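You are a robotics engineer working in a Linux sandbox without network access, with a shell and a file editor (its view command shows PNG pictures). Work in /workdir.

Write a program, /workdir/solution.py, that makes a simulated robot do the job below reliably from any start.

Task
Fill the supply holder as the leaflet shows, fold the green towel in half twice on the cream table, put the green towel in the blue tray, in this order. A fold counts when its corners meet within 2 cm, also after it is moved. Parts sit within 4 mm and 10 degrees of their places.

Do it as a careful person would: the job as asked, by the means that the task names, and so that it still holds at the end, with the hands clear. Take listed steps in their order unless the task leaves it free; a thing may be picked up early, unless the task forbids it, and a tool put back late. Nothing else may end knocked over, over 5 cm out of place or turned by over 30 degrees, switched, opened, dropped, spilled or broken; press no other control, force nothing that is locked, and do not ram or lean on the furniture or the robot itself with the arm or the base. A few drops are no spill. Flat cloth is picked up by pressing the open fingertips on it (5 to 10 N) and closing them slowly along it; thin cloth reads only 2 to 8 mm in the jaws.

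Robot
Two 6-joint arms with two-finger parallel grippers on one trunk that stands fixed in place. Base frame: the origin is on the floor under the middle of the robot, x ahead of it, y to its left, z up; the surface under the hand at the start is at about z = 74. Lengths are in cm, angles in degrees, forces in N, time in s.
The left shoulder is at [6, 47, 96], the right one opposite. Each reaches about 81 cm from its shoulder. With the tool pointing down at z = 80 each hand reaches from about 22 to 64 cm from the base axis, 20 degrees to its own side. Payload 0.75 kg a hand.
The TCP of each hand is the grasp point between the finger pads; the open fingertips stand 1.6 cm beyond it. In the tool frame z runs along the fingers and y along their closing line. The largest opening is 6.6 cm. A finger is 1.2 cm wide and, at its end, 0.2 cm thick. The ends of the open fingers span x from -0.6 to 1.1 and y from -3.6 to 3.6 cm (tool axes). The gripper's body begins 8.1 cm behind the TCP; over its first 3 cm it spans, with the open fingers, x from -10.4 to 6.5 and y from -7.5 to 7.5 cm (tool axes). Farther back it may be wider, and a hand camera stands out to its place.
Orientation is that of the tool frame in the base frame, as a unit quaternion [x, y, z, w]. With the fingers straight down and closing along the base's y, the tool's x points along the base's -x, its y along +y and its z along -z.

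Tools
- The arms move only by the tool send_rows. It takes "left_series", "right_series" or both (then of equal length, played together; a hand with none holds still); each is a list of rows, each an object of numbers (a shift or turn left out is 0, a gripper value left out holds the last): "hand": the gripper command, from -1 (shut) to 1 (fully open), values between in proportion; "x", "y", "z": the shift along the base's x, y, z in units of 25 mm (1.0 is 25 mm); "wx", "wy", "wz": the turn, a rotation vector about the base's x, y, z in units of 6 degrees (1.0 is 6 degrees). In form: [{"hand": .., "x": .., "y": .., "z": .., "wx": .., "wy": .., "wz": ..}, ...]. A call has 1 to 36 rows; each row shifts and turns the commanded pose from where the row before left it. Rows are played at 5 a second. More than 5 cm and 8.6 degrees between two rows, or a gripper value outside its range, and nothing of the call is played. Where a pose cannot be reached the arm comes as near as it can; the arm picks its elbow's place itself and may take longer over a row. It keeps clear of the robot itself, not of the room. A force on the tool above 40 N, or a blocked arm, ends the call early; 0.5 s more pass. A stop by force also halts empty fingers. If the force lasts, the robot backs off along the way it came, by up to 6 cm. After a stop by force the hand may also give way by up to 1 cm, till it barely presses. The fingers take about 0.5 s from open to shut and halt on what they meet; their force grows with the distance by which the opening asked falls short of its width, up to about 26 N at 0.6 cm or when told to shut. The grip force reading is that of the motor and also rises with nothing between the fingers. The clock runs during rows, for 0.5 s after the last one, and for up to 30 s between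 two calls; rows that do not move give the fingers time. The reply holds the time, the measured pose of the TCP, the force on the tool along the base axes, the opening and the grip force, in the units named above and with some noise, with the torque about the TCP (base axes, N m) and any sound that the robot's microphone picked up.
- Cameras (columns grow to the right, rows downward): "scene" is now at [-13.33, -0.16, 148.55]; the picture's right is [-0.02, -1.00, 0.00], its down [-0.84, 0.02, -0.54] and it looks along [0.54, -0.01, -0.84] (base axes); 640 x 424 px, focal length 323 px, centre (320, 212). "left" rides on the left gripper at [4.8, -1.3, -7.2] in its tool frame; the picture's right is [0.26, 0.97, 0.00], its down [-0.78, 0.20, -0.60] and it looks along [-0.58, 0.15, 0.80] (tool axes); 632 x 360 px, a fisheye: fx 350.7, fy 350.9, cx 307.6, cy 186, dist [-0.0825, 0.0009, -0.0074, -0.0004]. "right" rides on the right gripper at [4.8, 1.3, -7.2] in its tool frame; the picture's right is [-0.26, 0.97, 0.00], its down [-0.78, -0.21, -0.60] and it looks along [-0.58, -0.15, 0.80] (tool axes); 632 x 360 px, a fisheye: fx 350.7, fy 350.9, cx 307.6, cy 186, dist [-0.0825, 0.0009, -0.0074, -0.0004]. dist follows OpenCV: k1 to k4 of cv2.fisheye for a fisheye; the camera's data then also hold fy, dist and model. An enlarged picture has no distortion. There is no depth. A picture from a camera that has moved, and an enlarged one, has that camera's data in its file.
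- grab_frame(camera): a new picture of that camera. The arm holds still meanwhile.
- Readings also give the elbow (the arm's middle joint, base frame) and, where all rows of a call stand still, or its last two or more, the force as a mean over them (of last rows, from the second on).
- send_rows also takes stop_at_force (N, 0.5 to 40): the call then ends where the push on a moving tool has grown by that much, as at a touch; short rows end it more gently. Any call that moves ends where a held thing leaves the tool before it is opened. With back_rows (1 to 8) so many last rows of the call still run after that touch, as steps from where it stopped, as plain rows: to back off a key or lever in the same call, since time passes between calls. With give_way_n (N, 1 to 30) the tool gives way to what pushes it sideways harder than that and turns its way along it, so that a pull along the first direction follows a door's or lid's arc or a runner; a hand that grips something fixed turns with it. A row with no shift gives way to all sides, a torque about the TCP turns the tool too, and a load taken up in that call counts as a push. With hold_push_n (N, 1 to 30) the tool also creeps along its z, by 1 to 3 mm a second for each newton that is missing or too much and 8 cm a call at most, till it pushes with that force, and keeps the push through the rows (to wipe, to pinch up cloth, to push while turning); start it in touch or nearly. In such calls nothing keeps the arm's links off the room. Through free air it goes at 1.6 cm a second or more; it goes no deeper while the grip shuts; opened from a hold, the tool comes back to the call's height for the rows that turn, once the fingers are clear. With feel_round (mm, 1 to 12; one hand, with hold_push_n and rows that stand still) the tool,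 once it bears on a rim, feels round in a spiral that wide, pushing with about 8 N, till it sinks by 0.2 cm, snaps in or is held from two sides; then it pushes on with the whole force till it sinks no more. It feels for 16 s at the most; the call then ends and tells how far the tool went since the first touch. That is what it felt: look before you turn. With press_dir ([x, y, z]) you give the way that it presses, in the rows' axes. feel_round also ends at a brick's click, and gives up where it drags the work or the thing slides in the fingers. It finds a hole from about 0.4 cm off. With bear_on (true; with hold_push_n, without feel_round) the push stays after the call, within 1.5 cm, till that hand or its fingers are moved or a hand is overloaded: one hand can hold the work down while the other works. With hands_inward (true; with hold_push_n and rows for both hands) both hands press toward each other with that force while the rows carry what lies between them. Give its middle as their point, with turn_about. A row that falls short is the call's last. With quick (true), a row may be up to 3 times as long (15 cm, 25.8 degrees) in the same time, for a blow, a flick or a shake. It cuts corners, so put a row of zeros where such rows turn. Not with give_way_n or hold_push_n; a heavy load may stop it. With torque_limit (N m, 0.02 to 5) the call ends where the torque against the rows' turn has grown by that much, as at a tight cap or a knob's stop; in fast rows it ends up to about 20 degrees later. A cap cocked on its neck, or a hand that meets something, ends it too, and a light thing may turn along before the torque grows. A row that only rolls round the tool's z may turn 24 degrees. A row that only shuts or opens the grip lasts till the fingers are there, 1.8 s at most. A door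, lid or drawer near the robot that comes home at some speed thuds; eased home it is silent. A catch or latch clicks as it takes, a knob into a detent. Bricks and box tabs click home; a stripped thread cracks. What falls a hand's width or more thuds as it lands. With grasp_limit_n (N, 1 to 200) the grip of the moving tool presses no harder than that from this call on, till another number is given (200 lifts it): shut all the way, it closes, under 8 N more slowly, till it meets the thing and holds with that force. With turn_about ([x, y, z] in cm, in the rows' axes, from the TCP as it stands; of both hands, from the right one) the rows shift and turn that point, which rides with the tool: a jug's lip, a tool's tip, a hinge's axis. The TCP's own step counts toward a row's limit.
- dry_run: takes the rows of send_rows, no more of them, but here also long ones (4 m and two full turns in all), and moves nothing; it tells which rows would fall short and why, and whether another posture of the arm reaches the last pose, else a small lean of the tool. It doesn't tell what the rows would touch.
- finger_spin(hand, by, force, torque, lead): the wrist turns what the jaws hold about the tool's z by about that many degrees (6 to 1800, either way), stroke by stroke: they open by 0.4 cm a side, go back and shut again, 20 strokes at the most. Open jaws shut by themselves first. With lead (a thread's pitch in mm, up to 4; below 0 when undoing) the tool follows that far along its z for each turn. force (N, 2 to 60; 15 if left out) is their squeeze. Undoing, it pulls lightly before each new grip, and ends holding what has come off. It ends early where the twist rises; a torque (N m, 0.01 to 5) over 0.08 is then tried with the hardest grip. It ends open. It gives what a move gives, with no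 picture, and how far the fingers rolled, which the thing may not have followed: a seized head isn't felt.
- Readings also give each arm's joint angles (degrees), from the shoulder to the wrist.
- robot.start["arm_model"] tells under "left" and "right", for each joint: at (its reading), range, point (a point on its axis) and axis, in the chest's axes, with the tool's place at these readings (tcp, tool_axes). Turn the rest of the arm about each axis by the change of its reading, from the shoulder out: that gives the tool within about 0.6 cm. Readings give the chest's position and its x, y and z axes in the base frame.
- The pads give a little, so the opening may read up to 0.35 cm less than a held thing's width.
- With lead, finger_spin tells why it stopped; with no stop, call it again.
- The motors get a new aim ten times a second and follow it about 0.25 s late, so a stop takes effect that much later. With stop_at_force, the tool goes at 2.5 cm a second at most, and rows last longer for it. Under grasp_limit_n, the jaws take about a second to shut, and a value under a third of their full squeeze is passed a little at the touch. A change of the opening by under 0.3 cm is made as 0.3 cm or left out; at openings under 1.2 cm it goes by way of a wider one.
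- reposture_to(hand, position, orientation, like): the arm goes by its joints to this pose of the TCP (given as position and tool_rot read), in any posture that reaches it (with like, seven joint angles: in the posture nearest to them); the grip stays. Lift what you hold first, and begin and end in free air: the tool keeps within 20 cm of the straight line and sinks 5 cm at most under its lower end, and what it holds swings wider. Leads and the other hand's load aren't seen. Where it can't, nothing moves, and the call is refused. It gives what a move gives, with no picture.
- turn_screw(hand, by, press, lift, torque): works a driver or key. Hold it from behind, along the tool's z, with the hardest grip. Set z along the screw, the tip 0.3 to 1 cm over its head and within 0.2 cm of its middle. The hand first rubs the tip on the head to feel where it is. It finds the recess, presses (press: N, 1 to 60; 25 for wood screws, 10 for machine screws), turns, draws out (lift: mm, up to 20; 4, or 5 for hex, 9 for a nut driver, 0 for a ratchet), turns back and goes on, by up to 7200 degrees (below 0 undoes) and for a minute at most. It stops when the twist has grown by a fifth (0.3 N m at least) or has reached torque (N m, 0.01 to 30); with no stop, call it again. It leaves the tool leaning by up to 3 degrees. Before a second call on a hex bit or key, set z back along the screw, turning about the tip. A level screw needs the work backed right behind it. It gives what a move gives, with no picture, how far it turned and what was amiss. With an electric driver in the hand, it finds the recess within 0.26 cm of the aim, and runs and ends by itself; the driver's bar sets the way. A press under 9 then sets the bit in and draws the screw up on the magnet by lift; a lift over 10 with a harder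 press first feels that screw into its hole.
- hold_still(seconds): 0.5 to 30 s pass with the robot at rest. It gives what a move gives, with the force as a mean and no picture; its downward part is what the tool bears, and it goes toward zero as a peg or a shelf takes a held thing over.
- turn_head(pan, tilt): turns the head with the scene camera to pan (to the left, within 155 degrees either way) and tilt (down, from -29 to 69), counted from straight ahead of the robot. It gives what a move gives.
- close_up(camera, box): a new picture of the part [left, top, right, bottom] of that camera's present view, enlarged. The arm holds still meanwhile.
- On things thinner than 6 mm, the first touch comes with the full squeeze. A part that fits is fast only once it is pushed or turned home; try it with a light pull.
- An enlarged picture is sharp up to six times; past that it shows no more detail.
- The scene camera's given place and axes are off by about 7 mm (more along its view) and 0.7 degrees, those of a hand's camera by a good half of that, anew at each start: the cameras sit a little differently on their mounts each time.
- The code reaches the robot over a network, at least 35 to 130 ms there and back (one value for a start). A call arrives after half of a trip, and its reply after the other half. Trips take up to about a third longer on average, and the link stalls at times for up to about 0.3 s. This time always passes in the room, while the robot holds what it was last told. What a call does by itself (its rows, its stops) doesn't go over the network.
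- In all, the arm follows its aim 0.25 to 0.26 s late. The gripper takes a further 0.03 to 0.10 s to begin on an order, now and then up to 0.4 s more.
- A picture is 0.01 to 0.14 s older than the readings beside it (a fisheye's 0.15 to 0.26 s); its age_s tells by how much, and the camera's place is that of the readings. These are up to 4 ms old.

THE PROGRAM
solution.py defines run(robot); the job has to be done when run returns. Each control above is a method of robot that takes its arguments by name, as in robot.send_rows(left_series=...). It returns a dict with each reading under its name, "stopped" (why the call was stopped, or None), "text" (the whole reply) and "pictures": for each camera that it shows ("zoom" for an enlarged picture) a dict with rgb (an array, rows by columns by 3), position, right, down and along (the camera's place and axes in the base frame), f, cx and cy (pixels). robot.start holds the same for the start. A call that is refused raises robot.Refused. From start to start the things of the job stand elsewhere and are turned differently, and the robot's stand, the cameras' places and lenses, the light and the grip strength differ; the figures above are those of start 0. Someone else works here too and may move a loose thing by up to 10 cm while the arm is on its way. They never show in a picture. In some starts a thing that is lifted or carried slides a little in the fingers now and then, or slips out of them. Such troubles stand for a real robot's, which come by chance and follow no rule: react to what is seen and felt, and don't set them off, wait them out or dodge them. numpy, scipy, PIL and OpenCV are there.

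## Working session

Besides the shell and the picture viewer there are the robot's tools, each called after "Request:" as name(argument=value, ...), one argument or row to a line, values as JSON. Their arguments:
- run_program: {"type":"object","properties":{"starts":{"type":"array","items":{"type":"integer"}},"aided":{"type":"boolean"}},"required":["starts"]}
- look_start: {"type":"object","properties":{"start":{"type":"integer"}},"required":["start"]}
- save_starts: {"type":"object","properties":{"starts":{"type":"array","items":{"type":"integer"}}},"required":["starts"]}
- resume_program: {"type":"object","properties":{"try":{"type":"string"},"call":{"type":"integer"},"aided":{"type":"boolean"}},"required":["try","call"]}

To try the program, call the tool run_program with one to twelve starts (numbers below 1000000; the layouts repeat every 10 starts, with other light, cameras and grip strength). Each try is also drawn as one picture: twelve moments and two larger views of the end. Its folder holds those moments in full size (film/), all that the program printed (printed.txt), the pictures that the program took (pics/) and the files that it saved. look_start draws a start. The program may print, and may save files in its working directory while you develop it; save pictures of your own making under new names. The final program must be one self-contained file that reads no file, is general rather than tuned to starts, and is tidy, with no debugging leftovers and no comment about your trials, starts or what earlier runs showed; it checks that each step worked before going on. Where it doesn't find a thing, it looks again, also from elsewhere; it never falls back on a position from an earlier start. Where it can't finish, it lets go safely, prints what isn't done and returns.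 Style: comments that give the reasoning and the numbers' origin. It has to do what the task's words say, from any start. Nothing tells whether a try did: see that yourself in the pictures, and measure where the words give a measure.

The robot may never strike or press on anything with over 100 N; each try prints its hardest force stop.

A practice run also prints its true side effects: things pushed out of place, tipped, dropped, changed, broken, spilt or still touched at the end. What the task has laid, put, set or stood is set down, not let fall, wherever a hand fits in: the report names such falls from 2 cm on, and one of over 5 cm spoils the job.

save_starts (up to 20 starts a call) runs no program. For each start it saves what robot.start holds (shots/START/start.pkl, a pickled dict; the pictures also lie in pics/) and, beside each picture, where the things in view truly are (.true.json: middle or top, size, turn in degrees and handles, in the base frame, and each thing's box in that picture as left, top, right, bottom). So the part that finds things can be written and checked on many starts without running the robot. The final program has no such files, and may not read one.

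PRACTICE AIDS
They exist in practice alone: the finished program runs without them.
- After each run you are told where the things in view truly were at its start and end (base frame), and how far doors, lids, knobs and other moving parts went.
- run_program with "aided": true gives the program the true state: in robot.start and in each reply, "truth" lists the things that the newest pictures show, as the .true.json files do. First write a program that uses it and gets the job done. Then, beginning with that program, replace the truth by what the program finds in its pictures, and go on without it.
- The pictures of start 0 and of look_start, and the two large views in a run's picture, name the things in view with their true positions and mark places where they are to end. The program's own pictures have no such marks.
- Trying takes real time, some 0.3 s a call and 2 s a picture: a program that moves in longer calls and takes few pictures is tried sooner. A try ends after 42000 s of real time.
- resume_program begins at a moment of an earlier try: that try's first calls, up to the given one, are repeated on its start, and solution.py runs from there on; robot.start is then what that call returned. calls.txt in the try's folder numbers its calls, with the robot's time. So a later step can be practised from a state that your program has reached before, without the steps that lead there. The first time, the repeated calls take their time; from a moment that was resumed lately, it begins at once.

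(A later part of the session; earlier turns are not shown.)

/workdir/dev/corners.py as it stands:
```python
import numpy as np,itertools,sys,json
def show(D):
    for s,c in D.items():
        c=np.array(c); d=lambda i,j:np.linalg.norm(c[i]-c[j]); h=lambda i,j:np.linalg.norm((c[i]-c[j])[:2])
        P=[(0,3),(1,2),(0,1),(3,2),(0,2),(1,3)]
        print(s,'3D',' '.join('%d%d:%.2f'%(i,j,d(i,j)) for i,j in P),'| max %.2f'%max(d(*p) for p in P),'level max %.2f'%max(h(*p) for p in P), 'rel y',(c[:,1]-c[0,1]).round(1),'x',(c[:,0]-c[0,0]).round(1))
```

View /workdir/runs/103_start456/film.png

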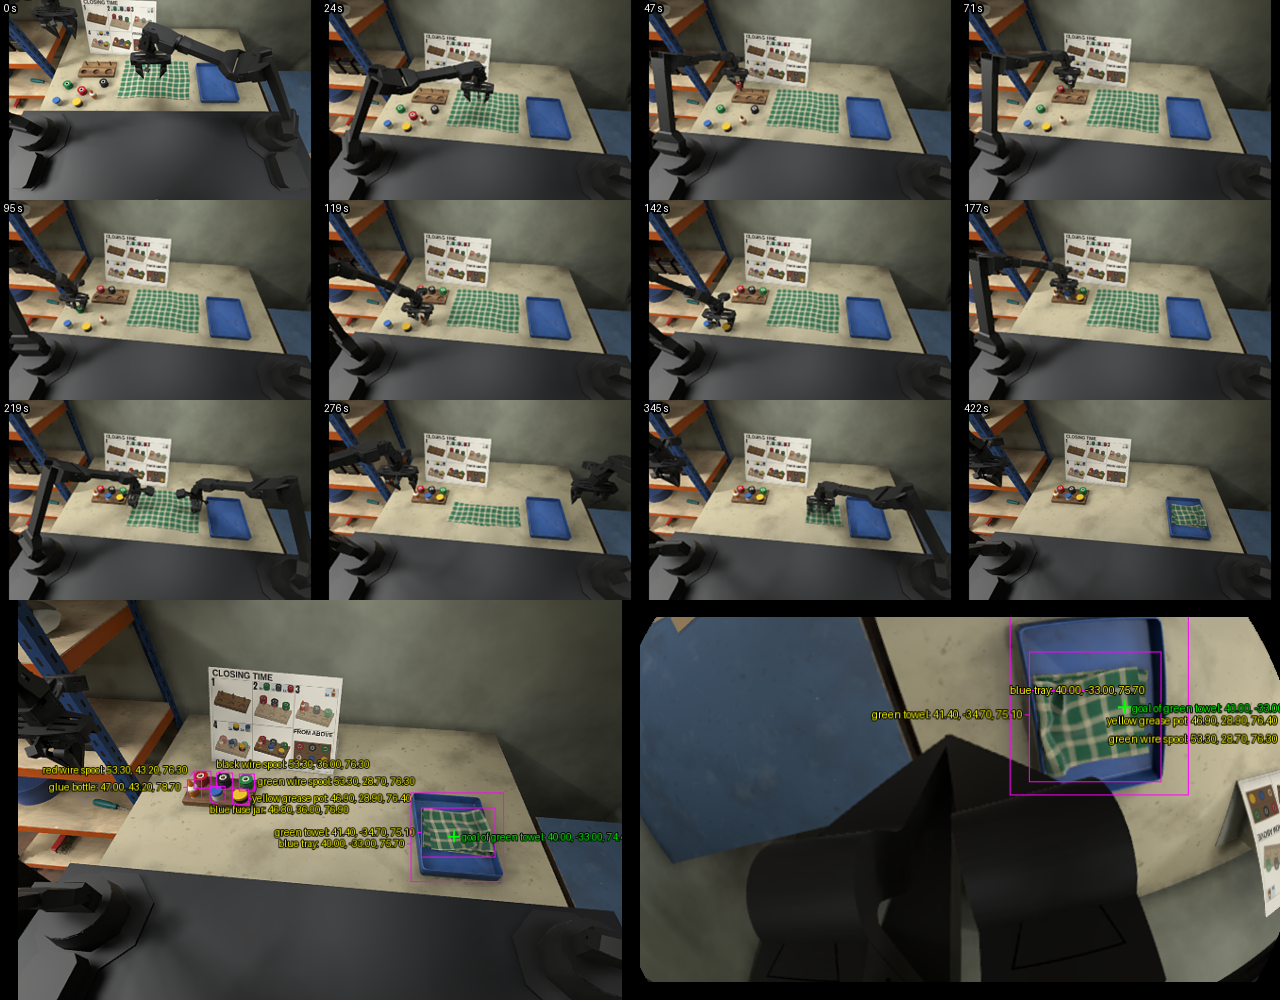

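```bash
cd /workdir; cat dev/t4.py; python3 dev/t4.py 100; python3 dev/t4.py 102; python3 dev/t4.py 091
```

```text
import glob,re,sys,numpy as np
def C(l):
    m=re.search(r'\+(\[\[.*\]\]) max (\S+) top (\S+)(?: (\S+))?',l); return (np.array(eval(m.group(1))),m.group(2),m.group(3),m.group(4)) if m else None
f=lambda c:' '.join('%4.1f'%v for v in c)
for n in sys.argv[1:]:
  for d in sorted(glob.glob(f'runs/{n}_*')):
    L=open(d+'/log.txt').read().split('\n'); g=lambda p,k=0:([l for l in L if p in l] or [''])[k]
    print(d[5:8],d[-3:],re.sub(r".*VAR |[{}' ]",'',g('VAR')),re.sub(r'.*w (\S+) tilt \S+ (in \S+).*',r'\2',g('SW level',-1)),re.sub(r'.*w (\S+) tilt \S+ in (\S+).*',r'>\2 w \1',g('SW end',-1)),*[re.sub(r'.*(SETBACK|TROUBLE)',r'\1',l)[:70] for l in L if 'SETBACK' in l or 'TROUBLE' in l])
    for name,l in [('fold',g('SEEN folded twice'))]+[(k,g('SNAP '+k,-1)) for k in(('freed','lifted','in','unrolled','dropped','drawn','END') if len(sys.argv)==2 else ('END',))]:
        s=C(l)
        if s and name in ('fold','freed','lifted','in','dropped','drawn','END'): print('   %-8s %s, %s, %s =%s'%(name,f(s[0][0]),f(s[0][1]),f(s[0][2][:2]),s[1]),s[3] if name!='fold' else '',s[2] if name=='END' else '')
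    print('   ',*[re.sub(r'.*(TRAY|gap)',r'\1',l)[:34] for l in L if 'TRAY' in l or ' gap' in l])
100 447  in 4.76 >5.07 w 1.06
   fold      0.2 -14.6  0.9,  0.1 -15.6  0.5,  1.4 -1.1 =15.6  
   freed     0.7 -12.8  0.9,  0.6 -13.9  0.6,  1.4 -1.2 =13.9 0.3 
   lifted   -0.2 -12.9  1.6, -0.4 -14.5  2.2,  1.2 -1.4 =14.7 0.3 
   in       -1.7 -13.3  0.6, -2.0 -15.4  0.8,  0.8 -1.0 =15.5 0.3 
   dropped  -2.0 -13.0  0.5, -2.3 -15.2  0.2,  0.8 -0.9 =15.4 6.57 
   drawn    -1.8 -13.2  0.9, -2.1 -15.4  0.5,  0.8 -1.0 =15.6 6.57 
   END      -1.8 -13.2  0.8, -2.0 -15.5  0.5,  0.8 -1.0 =15.6 0.0 79.9
    gap 0.26531594049214213 [-7.3  9.6 TRAY [0. 0.] [ 47.4 -23.4]
100 514  in 4.67 >4.83 w 0.94
   fold      0.2 -0.5  0.2,  0.2 -1.0  1.2,  0.3 -1.4 =1.6  
   freed     0.3 -0.6  0.2,  0.3 -1.1  0.8,  0.5 -1.3 =1.4 0.35 
   lifted    0.7 -1.3  0.3,  0.6 -1.7  0.9,  0.4 -1.2 =2.0 0.31 
   in        0.9 -1.3  0.2,  1.1 -1.3  0.7,  0.1 -0.7 =1.8 0.31 
   dropped   0.8 -1.4  0.2,  1.1 -1.3  0.6,  0.1 -0.7 =1.8 6.51 
   drawn     0.8 -1.4  0.2,  1.0 -1.3  0.6,  0.0 -0.7 =1.7 6.51 
   END       0.8 -1.4  0.2,  1.0 -1.3  0.6,  0.0 -0.8 =1.7 0.0 78.4
    gap 3.5279970480705636 [-7.8  6.2] TRAY [0. 0.] [-7.8  8.9]
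100 517  in 4.59 >4.72 w 1.08
   fold      0.2 -0.6  0.2,  0.4 -0.9  1.0,  0.4 -1.4 =1.5  
   freed     0.4 -0.4  0.3,  0.6 -0.6  0.8,  0.7 -1.3 =1.5 0.35 
   lifted    0.3 -0.4  0.3,  0.5 -0.6  0.8,  0.6 -1.4 =1.5 0.32 
   in        0.2 -0.3  0.3,  0.4 -0.1  0.9,  0.2 -1.0 =1.4 0.32 
   dropped   0.2 -0.3  0.3,  0.4 -0.1  0.9,  0.1 -1.0 =1.4 6.6 
   drawn     0.2 -0.3  0.3,  0.4 -0.1  0.8,  0.1 -1.1 =1.4 6.6 
   END       0.2 -0.3  0.3,  0.4 -0.1  0.8,  0.1 -1.1 =1.4 0.0 79.0
    gap 2.740554951423169 [-7.9  6.8] TRAY [0. 0.] [ 47.4 -24.4]
100 518  in 4.58 >4.84 w 1.14 SETBACK the grease pot does not stand upright yet
   fold      0.5 -0.6  0.2,  0.1 -1.1  0.8,  0.4 -1.3 =1.4  
   freed     0.4 -0.6  0.2,  0.0 -1.2  0.7,  0.4 -1.3 =1.4 0.31 
   lifted    0.4 -0.6  0.2,  0.0 -1.2  0.6,  0.4 -1.3 =1.4 0.31 
   in        0.3 -0.4  0.2,  0.0 -0.6  0.7,  0.1 -1.5 =1.5 0.31 
   dropped   0.2 -0.3  0.3, -0.1 -0.4  0.8, -0.1 -1.7 =1.7 6.6 
   drawn     0.2 -0.3  0.3, -0.1 -0.5  0.7, -0.1 -1.7 =1.7 6.6 
   END       0.2 -0.3  0.3, -0.1 -0.5  0.7, -0.1 -1.7 =1.7 0.0 78.7
    gap 3.7990101271333696 [-7.8  5.7] TRAY [0. 0.] [-7.8  8.6]
100 519  in 4.75 >4.87 w 1.06
   fold      0.1 -0.4  0.3, -0.2 -0.9  0.9,  0.2 -1.3 =1.3  
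   freed     0.2 -0.4  0.3,  0.0 -0.8  0.8,  0.5 -1.3 =1.4 0.34 
   lifted    0.1 -0.4  0.3, -0.1 -0.7  0.8,  0.3 -1.3 =1.3 0.34 
   in        0.0 -0.3  0.3, -0.1 -0.2  0.8,  0.1 -1.1 =1.3 0.34 
   dropped   0.0 -0.2  0.3, -0.1 -0.1  0.7,  0.1 -1.0 =1.2 6.6 
   drawn     0.0 -0.3  0.3, -0.1 -0.2  0.7,  0.1 -1.1 =1.2 6.6 
   END       0.0 -0.2  0.3, -0.1 -0.2  0.7,  0.1 -1.0 =1.1 0.0 78.6
    gap 3.0538457954414433 [-7.4  6.4] TRAY [0. 0.] [-7.6  8.6]
100 523  in 4.74 >5.07 w 1.04
   fold     -0.1 -0.6  0.2, -0.3 -1.1  0.6,  0.6 -1.2 =1.4  
   freed    -0.1 -0.7  0.2, -0.3 -1.2  0.6,  0.8 -1.1 =1.4 0.3 
   lifted   -0.1 -0.8  0.2, -0.4 -1.3  0.6,  0.7 -1.2 =1.5 0.3 
   in       -0.1 -0.7  0.2, -0.4 -1.0  0.7,  0.3 -1.3 =1.3 0.3 
   dropped  -0.1 -0.7  0.2, -0.4 -0.9  0.7,  0.2 -1.2 =1.2 6.59 
   drawn    -0.1 -0.7  0.2, -0.4 -0.9  0.6,  0.3 -1.3 =1.3 6.59 
   END      -0.1 -0.8  0.2, -0.4 -1.0  0.6,  0.2 -1.3 =1.3 0.0 78.6
    gap 2.4840639335927204 [-6.9  7.2] TRAY [0. 0.] [-7.  9.]
100 527  in 4.51 >4.81 w 0.5
   fold     -0.5 -0.9  0.3, -0.5 -1.2  0.6,  0.0 -1.5 =1.5  
   freed    -0.3 -1.2  0.3, -0.3 -1.3  0.4,  0.3 -1.5 =1.5 0.32 
   lifted   -0.6 -1.3  0.3, -0.6 -1.4  0.4,  0.0 -1.6 =1.6 0.3 
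   in       -0.8 -1.4  0.3, -0.8 -1.2  0.6, -0.3 -1.6 =1.6 0.3 
   dropped  -0.9 -1.3  0.3, -0.8 -1.0  0.6, -0.4 -1.5 =1.6 6.6 
   drawn    -0.9 -1.4  0.3, -0.9 -1.1  0.4, -0.4 -1.5 =1.7 6.6 
   END      -0.9 -1.3  0.2, -0.9 -1.1  0.4, -0.3 -1.5 =1.6 0.0 80.9
    gap 3.685482536875533 [-4.9  6. ] TRAY [0. 0.] [ 50.5 -24.8]
100 528  in 4.65 >4.59 w 1.09
   fold      0.4 -0.5  0.2,  0.6 -0.9  1.2,  0.4 -1.5 =1.6  
   freed     0.4 -0.4  0.2,  0.5 -0.7  0.7,  0.5 -1.4 =1.5 0.32 
   lifted    0.4 -0.5  0.2,  0.5 -0.7  0.6,  0.5 -1.4 =1.5 0.32 
   in        0.3 -0.4  0.3,  0.5 -0.3  1.0,  0.0 -1.6 =1.7 0.32 
   dropped   0.3 -0.4  0.3,  0.6 -0.3  0.9,  0.0 -1.6 =1.7 6.6 
   drawn     0.2 -0.4  0.3,  0.5 -0.3  0.9, -0.1 -1.6 =1.7 6.6 
   END       0.2 -0.3  0.3,  0.5 -0.2  0.9, -0.1 -1.5 =1.7 0.0 77.6
    gap 3.2067405505255753 [-8.2  6.4] TRAY [0. 0.] [-8.2  8.5]
100 531  in 4.58 >4.77 w 1.03
   fold      0.0 -0.2  0.2, -0.2 -0.7  0.8,  0.2 -1.3 =1.3  
   freed     0.0 -0.3  0.1, -0.2 -0.7  0.6,  0.3 -1.3 =1.3 0.32 
   lifted    0.0 -0.4  0.2, -0.2 -0.7  0.7,  0.2 -1.4 =1.4 0.32 
   in       -0.2 -0.3  0.2, -0.3 -0.3  0.8, -0.1 -1.4 =1.4 0.32 
   dropped  -0.3 -0.3  0.2, -0.4 -0.2  0.8, -0.2 -1.4 =1.5 6.57 
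   drawn    -0.3 -0.3  0.2, -0.4 -0.2  0.7, -0.2 -1.4 =1.5 6.57 
   END      -0.3 -0.3  0.2, -0.4 -0.2  0.8, -0.2 -1.4 =1.5 0.0 79.8
    gap 2.9671370357471574 [-7.5  6.4] TRAY [0. 0.] [-7.5  8.2]
100 536  in 4.59 >4.88 w 1.09
   fold      0.6 -0.7  0.2,  0.7 -1.0  1.1,  0.2 -1.3 =1.6  
   freed     0.7 -0.6  0.2,  0.7 -0.8  0.7,  0.3 -1.4 =1.4 0.31 
   lifted    0.6 -0.6  0.2,  0.6 -0.7  0.7,  0.3 -1.3 =1.3 0.31 
   in        0.6 -0.3  0.3,  0.7 -0.3  0.6,  0.2 -1.0 =1.1 0.31 
   dropped   0.6 -0.3  0.3,  0.7 -0.3  0.6,  0.2 -1.0 =1.1 6.58 
   drawn     0.6 -0.4  0.3,  0.7 -0.3  0.6,  0.2 -1.1 =1.2 6.58 
   END       0.6 -0.3  0.3,  0.7 -0.3  0.6,  0.1 -1.0 =1.2 0.0 78.0
    gap 3.8564595597079547 [-4.8  5.5] TRAY [0. 0.] [-4.9  8.4]
100 539  in 4.41 >4.76 w 1.22
   fold      0.0 -0.8  0.2,  0.2 -1.0  1.2,  0.2 -1.3 =1.6  
   freed     0.2 -0.8  0.2,  0.3 -0.8  1.0,  0.5 -1.2 =1.3 0.34 
   lifted    0.1 -0.8  0.2,  0.3 -0.8  1.0,  0.4 -1.2 =1.3 0.34 
   in        0.2 -0.4  0.2,  0.3 -0.2  0.7,  0.3 -0.9 =1.1 0.34 
   dropped   0.2 -0.4  0.2,  0.3 -0.2  0.7,  0.2 -0.9 =1.1 6.61 
   drawn     0.1 -0.4  0.3,  0.2 -0.2  0.7,  0.2 -0.9 =1.1 6.61 
   END       0.1 -0.4  0.2,  0.2 -0.2  0.6,  0.2 -0.9 =1.1 0.0 78.6
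    gap 3.3321347245618 [-7.9  5.8] TRAY [0. 0.] [-7.7  8.1]
100 550  in 4.59 >4.83 w 0.35
   fold      0.4 -0.2  0.2,  0.2 -0.8  1.3,  0.1 -1.5 =1.6  
   freed     0.3 -0.1  0.3,  0.2 -0.8  1.4,  0.2 -1.5 =1.6 0.32 
   lifted    0.3 -0.2  0.3,  0.2 -0.7  1.3,  0.1 -1.6 =1.6 0.32 
   in       -0.4  0.0  0.2, -0.5 -0.2  1.1, -0.2 -1.8 =2.0 0.32 
   dropped  -0.4  0.1  0.2, -0.5 -0.1  1.0, -0.2 -1.7 =1.9 6.59 
   drawn    -0.3  0.0  0.2, -0.4 -0.1  0.9, -0.1 -1.8 =1.9 6.59 
   END      -0.4  0.0  0.2, -0.5 -0.1  1.0, -0.2 -1.8 =2.0 0.0 77.9
    gap 2.9866097989079563 [-7.   6.1] TRAY [0. 0.] [-7.1  8.3]
102 415  in 4.58 >4.78 w 1.18 SETBACK the red spool is not in the fingers
   fold      0.5 -0.1  0.2,  0.6 -0.6  1.1,  0.2 -1.3 =1.4  
   freed     0.4 -0.1  0.2,  0.5 -0.3  0.7,  0.4 -1.3 =1.4 0.35 
   lifted    0.5 -0.1  0.2,  0.5 -0.3  0.8,  0.4 -1.3 =1.4 0.35 
   in        0.4 -0.2  0.3,  0.6 -0.2  0.8,  0.0 -1.3 =1.5 0.35 
   dropped   0.5 -0.2  0.3,  0.6 -0.2  0.8,  0.0 -1.3 =1.5 6.6 
   drawn     0.4 -0.1  0.3,  0.6 -0.1  0.7,  0.0 -1.3 =1.6 6.6 
   END       0.4 -0.1  0.3,  0.6 -0.1  0.7,  0.0 -1.3 =1.6 0.0 78.7
    gap 3.3197086557288085 [-8.6  6.1] TRAY [0. 0.] [-8.4  8.4]
102 446  in 4.63 >4.72 w 1.04
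   fold      0.4 -0.3  0.2,  0.3 -0.9  1.0,  0.1 -1.3 =1.4  
   freed     0.5 -0.2  0.2,  0.3 -0.8  0.8,  0.3 -1.3 =1.3 0.32 
   lifted    0.4 -0.2  0.2,  0.2 -0.7  0.8,  0.3 -1.2 =1.2 0.32 
   in        0.4 -0.2  0.2,  0.3 -0.3  0.8,  0.2 -1.1 =1.3 0.32 
   dropped   0.3 -0.1  0.2,  0.2 -0.3  0.8,  0.1 -1.1 =1.3 6.55 
   drawn     0.3 -0.2  0.2,  0.2 -0.4  0.8,  0.1 -1.1 =1.2 6.55 
   END       0.4 -0.2  0.2,  0.2 -0.3  0.7,  0.2 -1.1 =1.2 0.0 78.2
    gap 3.962386890067645 [-5.8  5.1] TRAY [0. 0.] [-5.9  8. ]
102 447  in 4.35 >4.66 w 1.25 SETBACK the black spool is not in the fingers SETBACK the black spool is no longer where it was SETBACK the green spool is not in the fingers
   fold     -0.1 -1.1  0.2,  0.3 -1.1  1.1,  0.3 -1.6 =1.6  
   freed     0.1 -1.2  0.2,  0.5 -1.1  0.8,  0.6 -1.6 =1.7 0.33 
   lifted    0.0 -1.1  0.3,  0.4 -1.0  0.7,  0.5 -1.6 =1.7 0.33 
   in       -0.1 -0.9  0.4,  0.3 -0.6  0.9, -0.1 -1.7 =1.7 0.33 
   dropped  -0.1 -0.8  0.4,  0.3 -0.5  0.9, -0.2 -1.7 =1.7 6.53 
   drawn    -0.1 -0.8  0.4,  0.2 -0.5  0.7, -0.2 -1.7 =1.7 6.53 
   END      -0.1 -0.8  0.4,  0.3 -0.5  0.7, -0.2 -1.7 =1.7 0.0 77.3
    gap 3.1754854364942897 [-8.4  6.5] TRAY [0. 0.] [ 46.8 -24.4]
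102 517  in 4.75 >4.47 w 0.71
   fold      0.8 -0.5  0.2,  0.9 -1.2  0.9,  0.4 -1.3 =1.7  
   freed     0.8 -0.4  0.2,  0.9 -1.1  0.4,  0.6 -1.3 =1.5 0.3 
   lifted    0.7 -0.5  0.2,  0.5 -1.6  0.5,  0.4 -1.3 =1.7 0.3 
   in        0.9 -0.5  0.1,  0.4 -1.3  0.5,  0.4 -0.6 =1.4 0.3 
   dropped   0.9 -0.6  0.1,  0.4 -1.4  0.6,  0.5 -0.6 =1.6 6.6 
   drawn     0.7 -0.6  0.1,  0.3 -1.3  0.5,  0.4 -0.6 =1.4 6.6 
   END       0.8 -0.5  0.1,  0.3 -1.3  0.5,  0.4 -0.6 =1.4 0.0 77.6
    gap 3.976616139574678 [-9.   5.8] TRAY [0. 0.] [ 46.4 -24.6]
102 518  in 4.67 >4.88 w 1.04
   fold      0.1 -0.9  0.3,  0.1 -1.4  1.1,  0.2 -1.5 =1.8  
   freed     0.1 -0.9  0.2,  0.1 -1.2  0.9,  0.3 -1.5 =1.5 0.31 
   lifted    0.2 -0.9  0.2,  0.1 -1.2  0.8,  0.3 -1.5 =1.5 0.31 
   in        0.1 -0.5  0.3,  0.2 -0.3  0.8,  0.0 -1.3 =1.4 0.31 
   dropped   0.0 -0.4  0.3,  0.2 -0.2  0.8,  0.0 -1.3 =1.4 6.6 
   drawn     0.1 -0.5  0.3,  0.3 -0.3  0.7,  0.0 -1.3 =1.3 6.6 
   END       0.1 -0.4  0.3,  0.3 -0.2  0.7,  0.0 -1.3 =1.4 0.0 78.6
    gap 3.393308113618538 [-7.3  6.3] TRAY [0. 0.] [-7.5  8.7]
102 527  in 4.7 >4.81 w 0.7 SETBACK the glue bottle is no longer where it was
   fold     -0.4 -1.5  0.3, -0.6 -1.9  1.1,  0.2 -1.4 =2.3  
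   freed    -0.1 -1.5  0.3, -0.2 -1.9  0.4,  0.6 -1.3 =2.0 0.4 
   lifted   -0.1 -1.8  0.3, -0.2 -2.1  0.4,  0.5 -1.3 =2.1 0.3 
   in       -0.1 -1.6  0.1, -0.4 -1.8  0.5,  0.6 -0.8 =1.9 0.3 
   dropped  -0.2 -1.6  0.1, -0.4 -1.7  0.4,  0.5 -0.8 =1.8 6.6 
   drawn    -0.2 -1.5  0.1, -0.4 -1.7  0.4,  0.5 -0.7 =1.8 6.6 
   END      -0.2 -1.6  0.1, -0.4 -1.8  0.4,  0.5 -0.8 =1.9 0.0 77.1
    gap 3.8108877143052524 [-7.2  6. ] TRAY [0. 0.] [ 48.1 -24.7]
091 420 k:9 in 4.74 >5.02 w 1.17
   fold      0.3 -0.1  0.2, -0.3 -0.8  0.8,  0.0 -1.4 =1.4  
   freed     0.3 -0.1  0.2, -0.1 -0.9  0.6,  0.3 -1.4 =1.4 0.32 
   lifted    0.3 -0.1  0.2, -0.2 -0.8  0.6,  0.2 -1.4 =1.4 0.32 
   in        0.1 -0.2  0.3, -0.2 -0.5  0.7, -0.3 -1.5 =1.5 0.32 
   dropped   0.2 -0.2  0.3, -0.1 -0.5  0.7, -0.2 -1.5 =1.5 6.56 
   drawn     0.2 -0.2  0.3, -0.2 -0.6  0.7, -0.2 -1.5 =1.5 6.56 
   END       0.2 -0.2  0.2, -0.2 -0.5  0.6, -0.3 -1.4 =1.4 0.0 79.1
    gap 3.122945928541914 [-6.4  6.3] TRAY [0. 0.] [-6.3  8. ]
091 421 k:0   SETBACK the red spool is not in the fingers SETBACK cannot find the red spool standing upright SETBACK cannot find the red spool standing upright SETBACK cannot find the red spool standing upright TROUBLE cannot find the red spool standing upright
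   
091 422 k:9 in 4.82 >5.08 w 1.08
   fold      0.2 -0.4  0.2,  0.1 -0.8  1.1,  0.3 -1.3 =1.4  
   freed     0.2 -0.4  0.3,  0.2 -0.7  0.9,  0.5 -1.3 =1.4 0.36 
   lifted    0.2 -0.4  0.3,  0.2 -0.6  0.9,  0.4 -1.3 =1.4 0.35 
   in        0.1 -0.4  0.3,  0.1 -0.2  0.7,  0.1 -1.1 =1.2 0.35 
   dropped   0.0 -0.4  0.3,  0.1 -0.3  0.8,  0.0 -1.1 =1.2 6.53 
   drawn     0.0 -0.4  0.3,  0.0 -0.3  0.7,  0.0 -1.1 =1.1 6.53 
   END       0.0 -0.4  0.3,  0.0 -0.3  0.7,  0.0 -1.1 =1.1 0.0 78.8
    gap 2.9655683940237436 [-8.4  6.6] TRAY [0. 0.] [ 41.8 -24.7]
091 423 k:1   SETBACK the red spool does not go into its seat SETBACK the black spool is not in the fingers SETBACK cannot find the black spool standing upright SETBACK cannot find the black spool standing upright SETBACK cannot find the black spool standing upright TROUBLE cannot find the black spool standing upright
   
091 424 k:9 in 4.72 >4.78 w 1.08
   fold      0.2 -0.4  0.2,  0.0 -0.8  1.0,  0.1 -1.2 =1.3  
   freed     0.2 -0.4  0.2,  0.1 -0.7  0.7,  0.3 -1.2 =1.2 0.33 
   lifted    0.2 -0.4  0.2,  0.0 -0.7  0.7,  0.2 -1.2 =1.2 0.32 
   in       -0.1 -0.3  0.2, -0.1 -0.2  0.6, -0.1 -1.0 =1.1 0.32 
   dropped   0.0 -0.3  0.2, -0.1 -0.2  0.6, -0.1 -1.1 =1.2 6.59 
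   drawn    -0.1 -0.3  0.2, -0.1 -0.2  0.6, -0.1 -1.1 =1.2 6.59 
   END      -0.1 -0.3  0.2, -0.1 -0.3  0.6, -0.1 -1.1 =1.1 0.0 79.2
    gap 2.809510137772774 [-7.1  6.7] TRAY [0. 0.] [-6.8  8.5]
091 425 k:9 in 4.7 >5.13 w 1.01
   fold      0.1 -0.6  0.2,  0.0 -0.9  0.9,  0.2 -1.3 =1.3  
   freed     0.1 -0.5  0.3, -0.1 -1.0  0.8,  0.3 -1.2 =1.3 0.35 
   lifted    0.1 -0.6  0.3, -0.1 -1.0  0.8,  0.2 -1.4 =1.4 0.35 
   in       -0.1 -0.4  0.3, -0.2 -0.5  0.9, -0.2 -1.4 =1.4 0.35 
   dropped  -0.2 -0.4  0.3, -0.2 -0.5  0.9, -0.2 -1.4 =1.4 6.53 
   drawn    -0.1 -0.3  0.3, -0.1 -0.4  0.8, -0.2 -1.4 =1.4 6.53 
   END      -0.1 -0.4  0.3, -0.1 -0.4  0.7, -0.1 -1.4 =1.4 0.0 79.0
    gap 3.1531702814220512 [-7.1  6.4] TRAY [0. 0.] [-7.   8.4]
091 426 k:9 in 4.48 >4.61 w 1.16
   fold      0.2 -0.3  0.2, -0.1 -0.8  0.7,  0.2 -1.2 =1.2  
   freed     0.2 -0.3  0.2, -0.1 -0.7  0.8,  0.3 -1.2 =1.2 0.35 
   lifted    0.2 -0.3  0.1,  0.0 -0.7  0.7,  0.4 -1.2 =1.3 0.35 
   in        0.1 -0.2  0.2,  0.1  0.0  0.7,  0.1 -1.0 =1.3 0.35 
   dropped   0.1 -0.2  0.2,  0.0 -0.1  0.6,  0.0 -1.1 =1.3 6.59 
   drawn     0.1 -0.2  0.2,  0.1 -0.1  0.6,  0.0 -1.1 =1.3 6.59 
   END       0.1 -0.2  0.2,  0.1 -0.1  0.6,  0.1 -1.1 =1.3 0.0 78.7
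    gap 3.1823921185793678 [-5.   6.2] TRAY [0. 0.] [-5.1  8.3]
091 427 k:9 in 4.66 >4.91 w 1.06
   fold      0.2 -0.5  0.2,  0.5 -0.6  1.2,  0.2 -1.3 =1.5  
   freed     0.3 -0.5  0.2,  0.6 -0.5  0.8,  0.4 -1.3 =1.4 0.34 
   lifted    0.3 -0.5  0.2,  0.5 -0.6  0.8,  0.3 -1.3 =1.3 0.3 
   in        0.0 -0.3  0.3,  0.2 -0.3  0.8, -0.1 -1.0 =1.2 0.3 
   dropped   0.0 -0.3  0.3,  0.2 -0.2  0.8, -0.2 -1.0 =1.3 6.61 
   drawn     0.1 -0.3  0.3,  0.3 -0.3  0.7, -0.1 -1.1 =1.2 6.61 
   END       0.0 -0.3  0.3,  0.2 -0.3  0.8, -0.2 -1.0 =1.2 0.0 79.1
    gap 2.794057138360328 [-7.8  6.7] TRAY [0. 0.] [ 47.4 -24.9]
091 428 k:9 in 4.7 >4.87 w 1.23
   fold      0.4 -0.3  0.3,  0.3 -0.9  1.3,  0.1 -1.5 =1.6  
   freed     0.4 -0.3  0.3,  0.1 -0.8  0.7,  0.2 -1.5 =1.5 0.33 
   lifted    0.4 -0.4  0.2,  0.1 -0.8  0.6,  0.1 -1.5 =1.5 0.33 
   in        0.1 -0.3  0.3, -0.1 -0.4  0.8, -0.1 -1.6 =1.6 0.33 
   dropped   0.1 -0.3  0.3, -0.1 -0.4  0.9, -0.1 -1.7 =1.7 6.55 
   drawn     0.1 -0.3  0.3, -0.1 -0.3  0.9, -0.1 -1.7 =1.7 6.55 
   END       0.1 -0.2  0.3, -0.1 -0.3  0.9, -0.1 -1.6 =1.6 0.0 78.8
    gap 4.036151656020476 [-7.7  5.4] TRAY [0. 0.] [-7.6  8.3]
091 429 k:9 in 4.62 >5.1 w 1.22
   fold     -0.2 -0.5  0.2, -0.5 -0.9  0.8,  0.2 -1.4 =1.4  
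   freed    -0.3 -0.5  0.3, -0.5 -0.9  0.7,  0.5 -1.4 =1.5 0.34 
   lifted   -0.2 -0.5  0.2, -0.5 -0.9  0.7,  0.4 -1.5 =1.6 0.34 
   in       -0.5 -0.3  0.3, -0.7 -0.5  0.9, -0.3 -1.6 =1.6 0.34 
   dropped  -0.5 -0.3  0.3, -0.7 -0.5  0.9, -0.3 -1.6 =1.6 6.57 
   drawn    -0.5 -0.3  0.3, -0.7 -0.4  0.8, -0.2 -1.6 =1.6 6.57 
   END      -0.5 -0.3  0.3, -0.7 -0.5  0.8, -0.3 -1.6 =1.6 0.0 79.1
    gap 1.8734838081777871 [-7.3  7.7] TRAY [0. 0.] [-7.   8.5]
091 432 k:9 in 4.73 >4.98 w 1.1
   fold      0.2 -0.4  0.3, -0.2 -0.9  0.8,  0.0 -1.4 =1.4  
   freed     0.1 -0.4  0.2, -0.1 -0.9  0.8,  0.2 -1.3 =1.3 0.3 
   lifted    0.1 -0.4  0.3, -0.2 -1.0  0.8,  0.1 -1.4 =1.4 0.3 
   in       -0.3 -0.4  0.3, -0.6 -0.8  0.9, -0.3 -1.5 =1.5 0.3 
   dropped  -0.3 -0.4  0.3, -0.6 -0.8  0.8, -0.4 -1.5 =1.6 6.58 
   drawn    -0.3 -0.5  0.3, -0.7 -0.8  0.8, -0.4 -1.5 =1.6 6.58 
   END      -0.4 -0.5  0.3, -0.7 -0.8  0.8, -0.4 -1.5 =1.6 0.0 79.1
    gap 2.7067169519404466 [-8.1  6.9] TRAY [0. 0.] [ 41.8 -24.6]
091 437 k:9 in 4.77 >5.05 w 0.66
   fold     -0.1 -0.5  0.3, -0.3 -0.9  0.9,  0.2 -1.5 =1.5  
   freed     0.1 -0.5  0.3, -0.3 -0.7  0.7,  0.4 -1.5 =1.6 0.33 
   lifted    0.0 -1.0  0.3, -0.4 -1.3  0.7,  0.2 -1.5 =1.5 0.31 
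   in       -0.1 -0.7  0.2, -0.4 -0.8  0.9, -0.2 -1.3 =1.3 0.31 
   dropped   0.0 -0.6  0.3, -0.3 -0.7  0.8, -0.2 -1.3 =1.3 6.58 
   drawn    -0.1 -0.6  0.3, -0.4 -0.6  0.7, -0.2 -1.3 =1.3 6.58 
   END      -0.1 -0.6  0.3, -0.4 -0.6  0.7, -0.2 -1.3 =1.3 0.0 80.8
    gap 4.295098048300288 [-6.8  5.5] TRAY [0. 0.] [ 48.6 -24.6]
```

```bash
cd /workdir && cat dev/devlib.py; cat dev/exp56.py
```

```text
# ---- dev helpers
import pickle as _pickle
LOG=open('log.txt','w')
np.set_printoptions(precision=2,suppress=True,linewidth=200)
import time as _time
_T0=_time.time()
def log(*a): print(f'[{_time.time()-_T0:.0f}]',*a,file=LOG,flush=True)
def truth(rig,name):
    for t in rig.state.get('truth',[]):
        if t['name']==name: return t
def st(arm):
    p,R=arm.pose()
    return f"{arm.side} t={arm.rig.state['t']} p={p} w={rotvec(R@DOWN.T)} F={arm.reading('force')} width={arm.width} gf={arm.reading('gripper_force')}"
def fold_err(rig):
    t=truth(rig,'green towel');c=np.array(t['own_corners']);return f"L {c[3]-c[0]} R {c[2]-c[1]} open {t['lies_open']} top {t['top_z']}"
def tipof(a):
    p,R=a.pose(); return p+TIP*R[:,2]
_K=[0]
def keep(view,things,others=(),mask=None):
    im=view.rgb.copy()
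    if mask is not None: im[mask>0]=im[mask>0]//2+np.uint8([40,0,0])
    for t in things:
        for a in seen_edges(view,t,others,mask)[1]: cv2.circle(im,(int(a[0]*16),int(a[1]*16)),11,(0,255,255),-1,cv2.LINE_AA,4)
    _K[0]+=1; cv2.imwrite(f'k{_K[0]:03d}.jpg',im[:,:,::-1])
def tpart(rig,name):
    t=next((t for t in rig.state.get('truth',[]) if all(w in t['name'] for w in name.split())),None)
    return t and (t['centre'],t['tilt'])
def tfoot(rig,part):
    t=next((t for t in rig.state.get('truth',[]) if all(w in t['name'] for w in part.name.split())),None)
    return t and (np.array(t['centre'])-[0,0,part.height/2+74.8],t['tilt'])

def cs(rig,shot=None):
    if shot is not None: rig.zoom(shot+block([-17,-22,0],[17,22,5]))
    t=truth(rig,'green towel')
    if not t: return 'no truth'
    c=np.array(t['own_corners']);return f"{(c[0]).round(1).tolist()}+{(c[1:]-c[0]).round(1).tolist()} max {norm(c[:,None]-c[None]).max():.1f} top {t['top_z']}"
def keept(t):
    im=t.plan.draw(t.view,t.view.rgb)[90:-90,90:-90].copy()
    for a in t.plan.index(t.outline[::3])-90: im[int(np.clip(a[1],0,im.shape[0]-1)),int(np.clip(a[0],0,im.shape[1]-1))]=(255,0,0)
    _K[0]+=1; cv2.imwrite(f'k{_K[0]:03d}.jpg',np.rot90(im.transpose(1,0,2),2)[:,:,::-1])

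def snap(rig,name,p,r=12):
    v=rig.zoom(p+block([-r,-r,0],[r,r,3])); _K[0]+=1; cv2.imwrite(f'k{_K[0]:03d}.jpg',v.rgb[:,:,::-1]); log('SNAP',name,_K[0],cs(rig),round(rig.right.width,2),tipof(rig.right))
def savecal(rig,**k):
    _pickle.dump(dict(k,arms=[{n:getattr(a,n,None) for n in ('sightings','weights','mount','model')} for a in (rig.left,rig.right)],err=rig.scene_error,frame={n:(v if n!='rgb' else None) for n,v in rig.frame.__dict__.items()}),open('cal.pkl','wb'))
def loadcal(robot):
    import base64
    c=_pickle.loads(base64.b64decode(CAL)); st0=dict(robot.start); st0['arm_model']={s:d['model'] for s,d in zip(('left','right'),c['arms'])}
    class R: start=st0
    rig=Rig(R); rig.robot=robot
    for a,d in zip((rig.left,rig.right),c['arms']): a.__dict__.update(d)
    rig.scene_error=c['err']; rig.frame=View.__new__(View); rig.frame.__dict__.update(c['frame'])
    return rig,c
def corners(rig):
    t=truth(rig,'green towel'); return np.array(t['own_corners']) if t else np.zeros((4,3))
SKIP_FILL=False
def shot(arm,name):
    v=arm.view(arm.rig.call("grab_frame",camera=arm.side)["pictures"][arm.side]); _K[0]+=1
    im=v.rgb[:,:,::-1].copy(); cv2.putText(im,f'{name} {arm.width:.2f}',(200,20),0,.6,(255,0,255),2); cv2.imwrite(f'k{_K[0]:03d}.jpg',im); log('SHOT',name,_K[0],arm.width,tipof(arm),cs(arm.rig))
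def saveview(a,name):
    v=a.view(a.rig.call('grab_frame',camera=a.side)['pictures'][a.side]); _pickle.dump({k:x for k,x in v.__dict__.items() if k!='maps'},open(f'{name}_{a.side}.pkl','wb'))
def draw(robot,**k):
    rng=np.random.default_rng(int(abs(robot.start['left_position'][0]*1e4+robot.start['pictures']['scene']['rgb'].sum())))
    return {n:v[rng.integers(len(v))] for n,v in k.items()}
def pat(rig,spots,z=1.0):
    arm=rig.right; pack=look_for(rig,find_towel,'towel'); c=pack.corners
    for a,b in spots:
        p=c[1]+a*AHEAD+b*unit(c[0]-c[1]); R=tool(90)
        arm.go(tips(p,9,R),tips(p,4,R),speed=17,opening=0.3); arm.go(tips(p,z,R),speed=5); log('  pat',tipof(arm),arm.reading('force')); arm.go(tips(p,7,R),speed=12)
    rig.park(); snap(rig,'PATTED',pack.middle)
def after(*a): pass
def cloth_only():
    global SKIP_FILL; SKIP_FILL=True
    def cal(s):
        first_sighting(s.arm,look_for(s.rig,find_towel,'towel')); s.rig.park()
    Filler.calibrate=cal
def rel(rig):
    t=truth(rig,'blue tray'); c=corners(rig)
    return (c[0]-t['centre'])[:2] if t else None

REC=[]
def record(arm,name,**k):
    v=arm.view(arm.rig.call("grab_frame",camera=arm.side)["pictures"][arm.side])
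    REC.append(dict(k,name=name,P=dict(P),width=arm.width,corners=corners(arm.rig),view={n:x for n,x in v.__dict__.items() if n!='maps'}))
    _pickle.dump(REC,open('rec.pkl','wb')); log('REC',name,len(REC)-1,arm.width,cs(arm.rig))
def before(self): pass

SCN=[]
def scene(rig,name,v):
    SCN.append(dict(name=name,corners=corners(rig),tip=tipof(rig.right),view={n:x for n,x in v.__dict__.items() if n!='maps'})); _pickle.dump(SCN,open('scn.pkl','wb'))

def trayat(rig):
    t=truth(rig,'blue tray'); return np.array(t['centre'][:2]) if t else np.zeros(2)
def trel(rig): return corners(rig)[0][:2]-trayat(rig)
P={}
def tpose(rig,part):
    t=next((t for t in rig.state.get('truth',[]) if all(w in t['name'] for w in part.name.split())),None)
    return t and {k:t[k] for k in t if k not in('name','size','box','handles')}
FV=[]
def saveview2(v,f,part):
    pk=lambda t:(type(t).__name__,getattr(t,'name',None),t.pos,t.axes)
    FV.append(dict(view={n:x for n,x in v.__dict__.items() if n!='maps'},width=f.arm.width,part=pk(part),others=[pk(t) for t in f.others(part)+[f.holder,f.leaflet]],truth=tpose(f.rig,part))); _pickle.dump(FV,open('fv.pkl','wb'))
_run=run
def run(robot):
    m=next((t['centre'] for t in robot.start.get('truth',[]) if t['name']=='green towel'),[0,0,0]); k=next((i for i,c in enumerate(([50.4,0.6],[46.2,-1.3])) if norm(np.array(m[:2])-c)<0.25),9)
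    log('VAR',{'k':k})
    if k>=2: cloth_only(); return _run(robot)
    # fill with injected faults
    done=set(); _lower,_ins,_surv,_pick=Filler.lower,Filler.insert,Filler.survey,Filler.pick
    def once(tag):
        if tag in done: return False
        done.add(tag); log('INJECT',tag); return True
    def lower(s,held):
        drop={0:{'red spool':(0.9,0.0),'fuse jar':(0.7,0)},1:{'black spool':(0,0),'grease pot':(0,0.8),'glue bottle':(0.5,0)}}[k].get(held.name)
        if drop and once('drop '+held.name):
            miss=s.in_room(held).pos-s.seat(held)
            tcp,R=s.arm.pose(); s.arm.go((tcp-miss+[*drop,s.rim(held)+0.5],R),speed=4)
            s.arm.grip(s.arm.width+0.7); s.arm.go((s.arm.pose()[0]+UP*(held.height-0.5),R),speed=8); s.arm.grip(0); log('  now',tfoot(s.rig,held)); s.check_grip(held)
        _lower(s,held)
    def insert(s,held,axes):
        if held.name==('green spool','red spool')[k] and once('putback'):
            s.travel(s.seat(held)+UP*(s.rim(held)+1.7)-axes@held.pos,axes,held); return s.sight(held),False
        if held.name==('grease pot','fuse jar')[k] and once('slid'):
            held=held.moved(np.r_[0,(0,14)[k],0,0,0,-(1.0,0.5)[k]],PAD)
        return _ins(s,held,axes)
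    def survey_(s):
        _surv(s)
        if once('hide'): s.parts.pop(('black spool','glue bottle')[k])
    Filler.lower,Filler.insert,Filler.survey=lower,insert,survey_
    def stop(s): raise Trouble('fill only')
    Folder.first_fold=stop
    _run(robot)
```

```bash
cd /workdir && ls runs/103_start456 runs/103_start456/pics | head -120; tail -90 runs/103_start456/calls.txt | cut -c1-220
```

```text
runs/103_start456:
calls.txt
film
film.png
pics
printed.txt
solution.py

runs/103_start456/pics:
000_left.json
000_left.png
000_right.json
000_right.png
000_scene.json
000_scene.png
005_scene.json
005_scene.png
006_zoom.json
006_zoom.png
007_zoom.json
007_zoom.png
008_zoom.json
008_zoom.png
009_zoom.json
009_zoom.png
010_zoom.json
010_zoom.png
011_zoom.json
011_zoom.png
013_zoom.json
013_zoom.png
017_left.json
017_left.png
020_left.json
020_left.png
022_left.json
022_left.png
023_zoom.json
023_zoom.png
027_left.json
027_left.png
031_left.json
031_left.png
038_left.json
038_left.png
051_left.json
051_left.png
058_left.json
058_left.png
065_left.json
065_left.png
078_left.json
078_left.png
084_left.json
084_left.png
091_left.json
091_left.png
104_left.json
104_left.png
110_left.json
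110_left.png
118_left.json
118_left.png
125_left.json
125_left.png
131_left.json
131_left.png
138_left.json
138_left.png
147_left.json
147_left.png
153_left.json
153_left.png
160_left.json
160_left.png
168_left.json
168_left.png
176_zoom.json
176_zoom.png
177_zoom.json
177_zoom.png
178_zoom.json
178_zoom.png
182_right.json
182_right.png
185_right.json
185_right.png
187_right.json
187_right.png
188_zoom.json
188_zoom.png
191_right.json
191_right.png
192_zoom.json
192_zoom.png
196_right.json
196_right.png
197_zoom.json
197_zoom.png
200_left.json
200_left.png
201_zoom.json
201_zoom.png
203_right.json
203_right.png
204_zoom.json
204_zoom.png
222_zoom.json
222_zoom.png
223_zoom.json
223_zoom.png
244_zoom.json
244_zoom.png
245_zoom.json
245_zoom.png
248_zoom.json
248_zoom.png
262_zoom.json
262_zoom.png
270_zoom.json
211 278.3 s close_up
212 280.3 s send_rows
213 282.8 s send_rows
214 282.9 s close_up
215 284.2 s send_rows
216 285.4 s send_rows
217 287.2 s send_rows
218 289.0 s send_rows
219 292.0 s send_rows
220 292.8 s send_rows
221 295.5 s send_rows
222 296.5 s send_rows
223 297.5 s send_rows
224 299.3 s send_rows
225 303.2 s send_rows
226 307.0 s send_rows
227 307.1 s close_up
228 310.3 s send_rows
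229 311.8 s send_rows
230 313.6 s send_rows
231 315.8 s send_rows
232 317.6 s send_rows
233 319.7 s send_rows
234 319.8 s close_up
235 322.0 s send_rows
236 324.5 s send_rows
237 326.3 s send_rows
238 328.0 s send_rows
239 332.0 s send_rows
240 332.1 s close_up
241 332.3 s close_up
242 332.5 s close_up
243 332.7 s close_up
244 337.0 s send_rows
245 337.1 s close_up
246 338.5 s send_rows
247 339.6 s send_rows
248 341.4 s send_rows
249 343.2 s send_rows
250 345.2 s send_rows
251 349.1 s send_rows
252 350.6 s send_rows
253 351.7 s hold_still
254 351.9 s grab_frame
255 353.1 s send_rows
256 354.2 s hold_still
257 354.4 s grab_frame
258 356.4 s send_rows
259 356.6 s close_up
260 356.7 s close_up
261 357.0 s close_up
262 362.0 s send_rows
263 363.1 s send_rows
264 364.2 s send_rows
265 366.0 s send_rows
266 368.6 s send_rows
267 368.8 s close_up
268 370.1 s send_rows
269 371.1 s send_rows
270 372.9 s send_rows
271 374.8 s send_rows
272 377.8 s send_rows
273 378.6 s send_rows
274 380.4 s send_rows
275 384.1 s send_rows
276 387.2 s send_rows
277 389.8 s send_rows
278 393.1 s send_rows
279 394.5 s send_rows
280 397.1 s send_rows
281 397.2 s close_up
282 397.4 s close_up
283 399.8 s send_rows
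284 401.4 s send_rows
285 402.4 s send_rows
286 404.3 s send_rows
287 406.1 s send_rows
288 408.1 s send_rows
289 410.7 s send_rows
290 410.8 s close_up
291 411.0 s close_up
292 413.6 s send_rows
293 415.0 s send_rows
294 416.8 s send_rows
295 418.2 s send_rows
296 421.1 s send_rows
297 421.2 s close_up
298 421.3 s close_up
299 421.7 s close_up
300 421.9 s close_up
```

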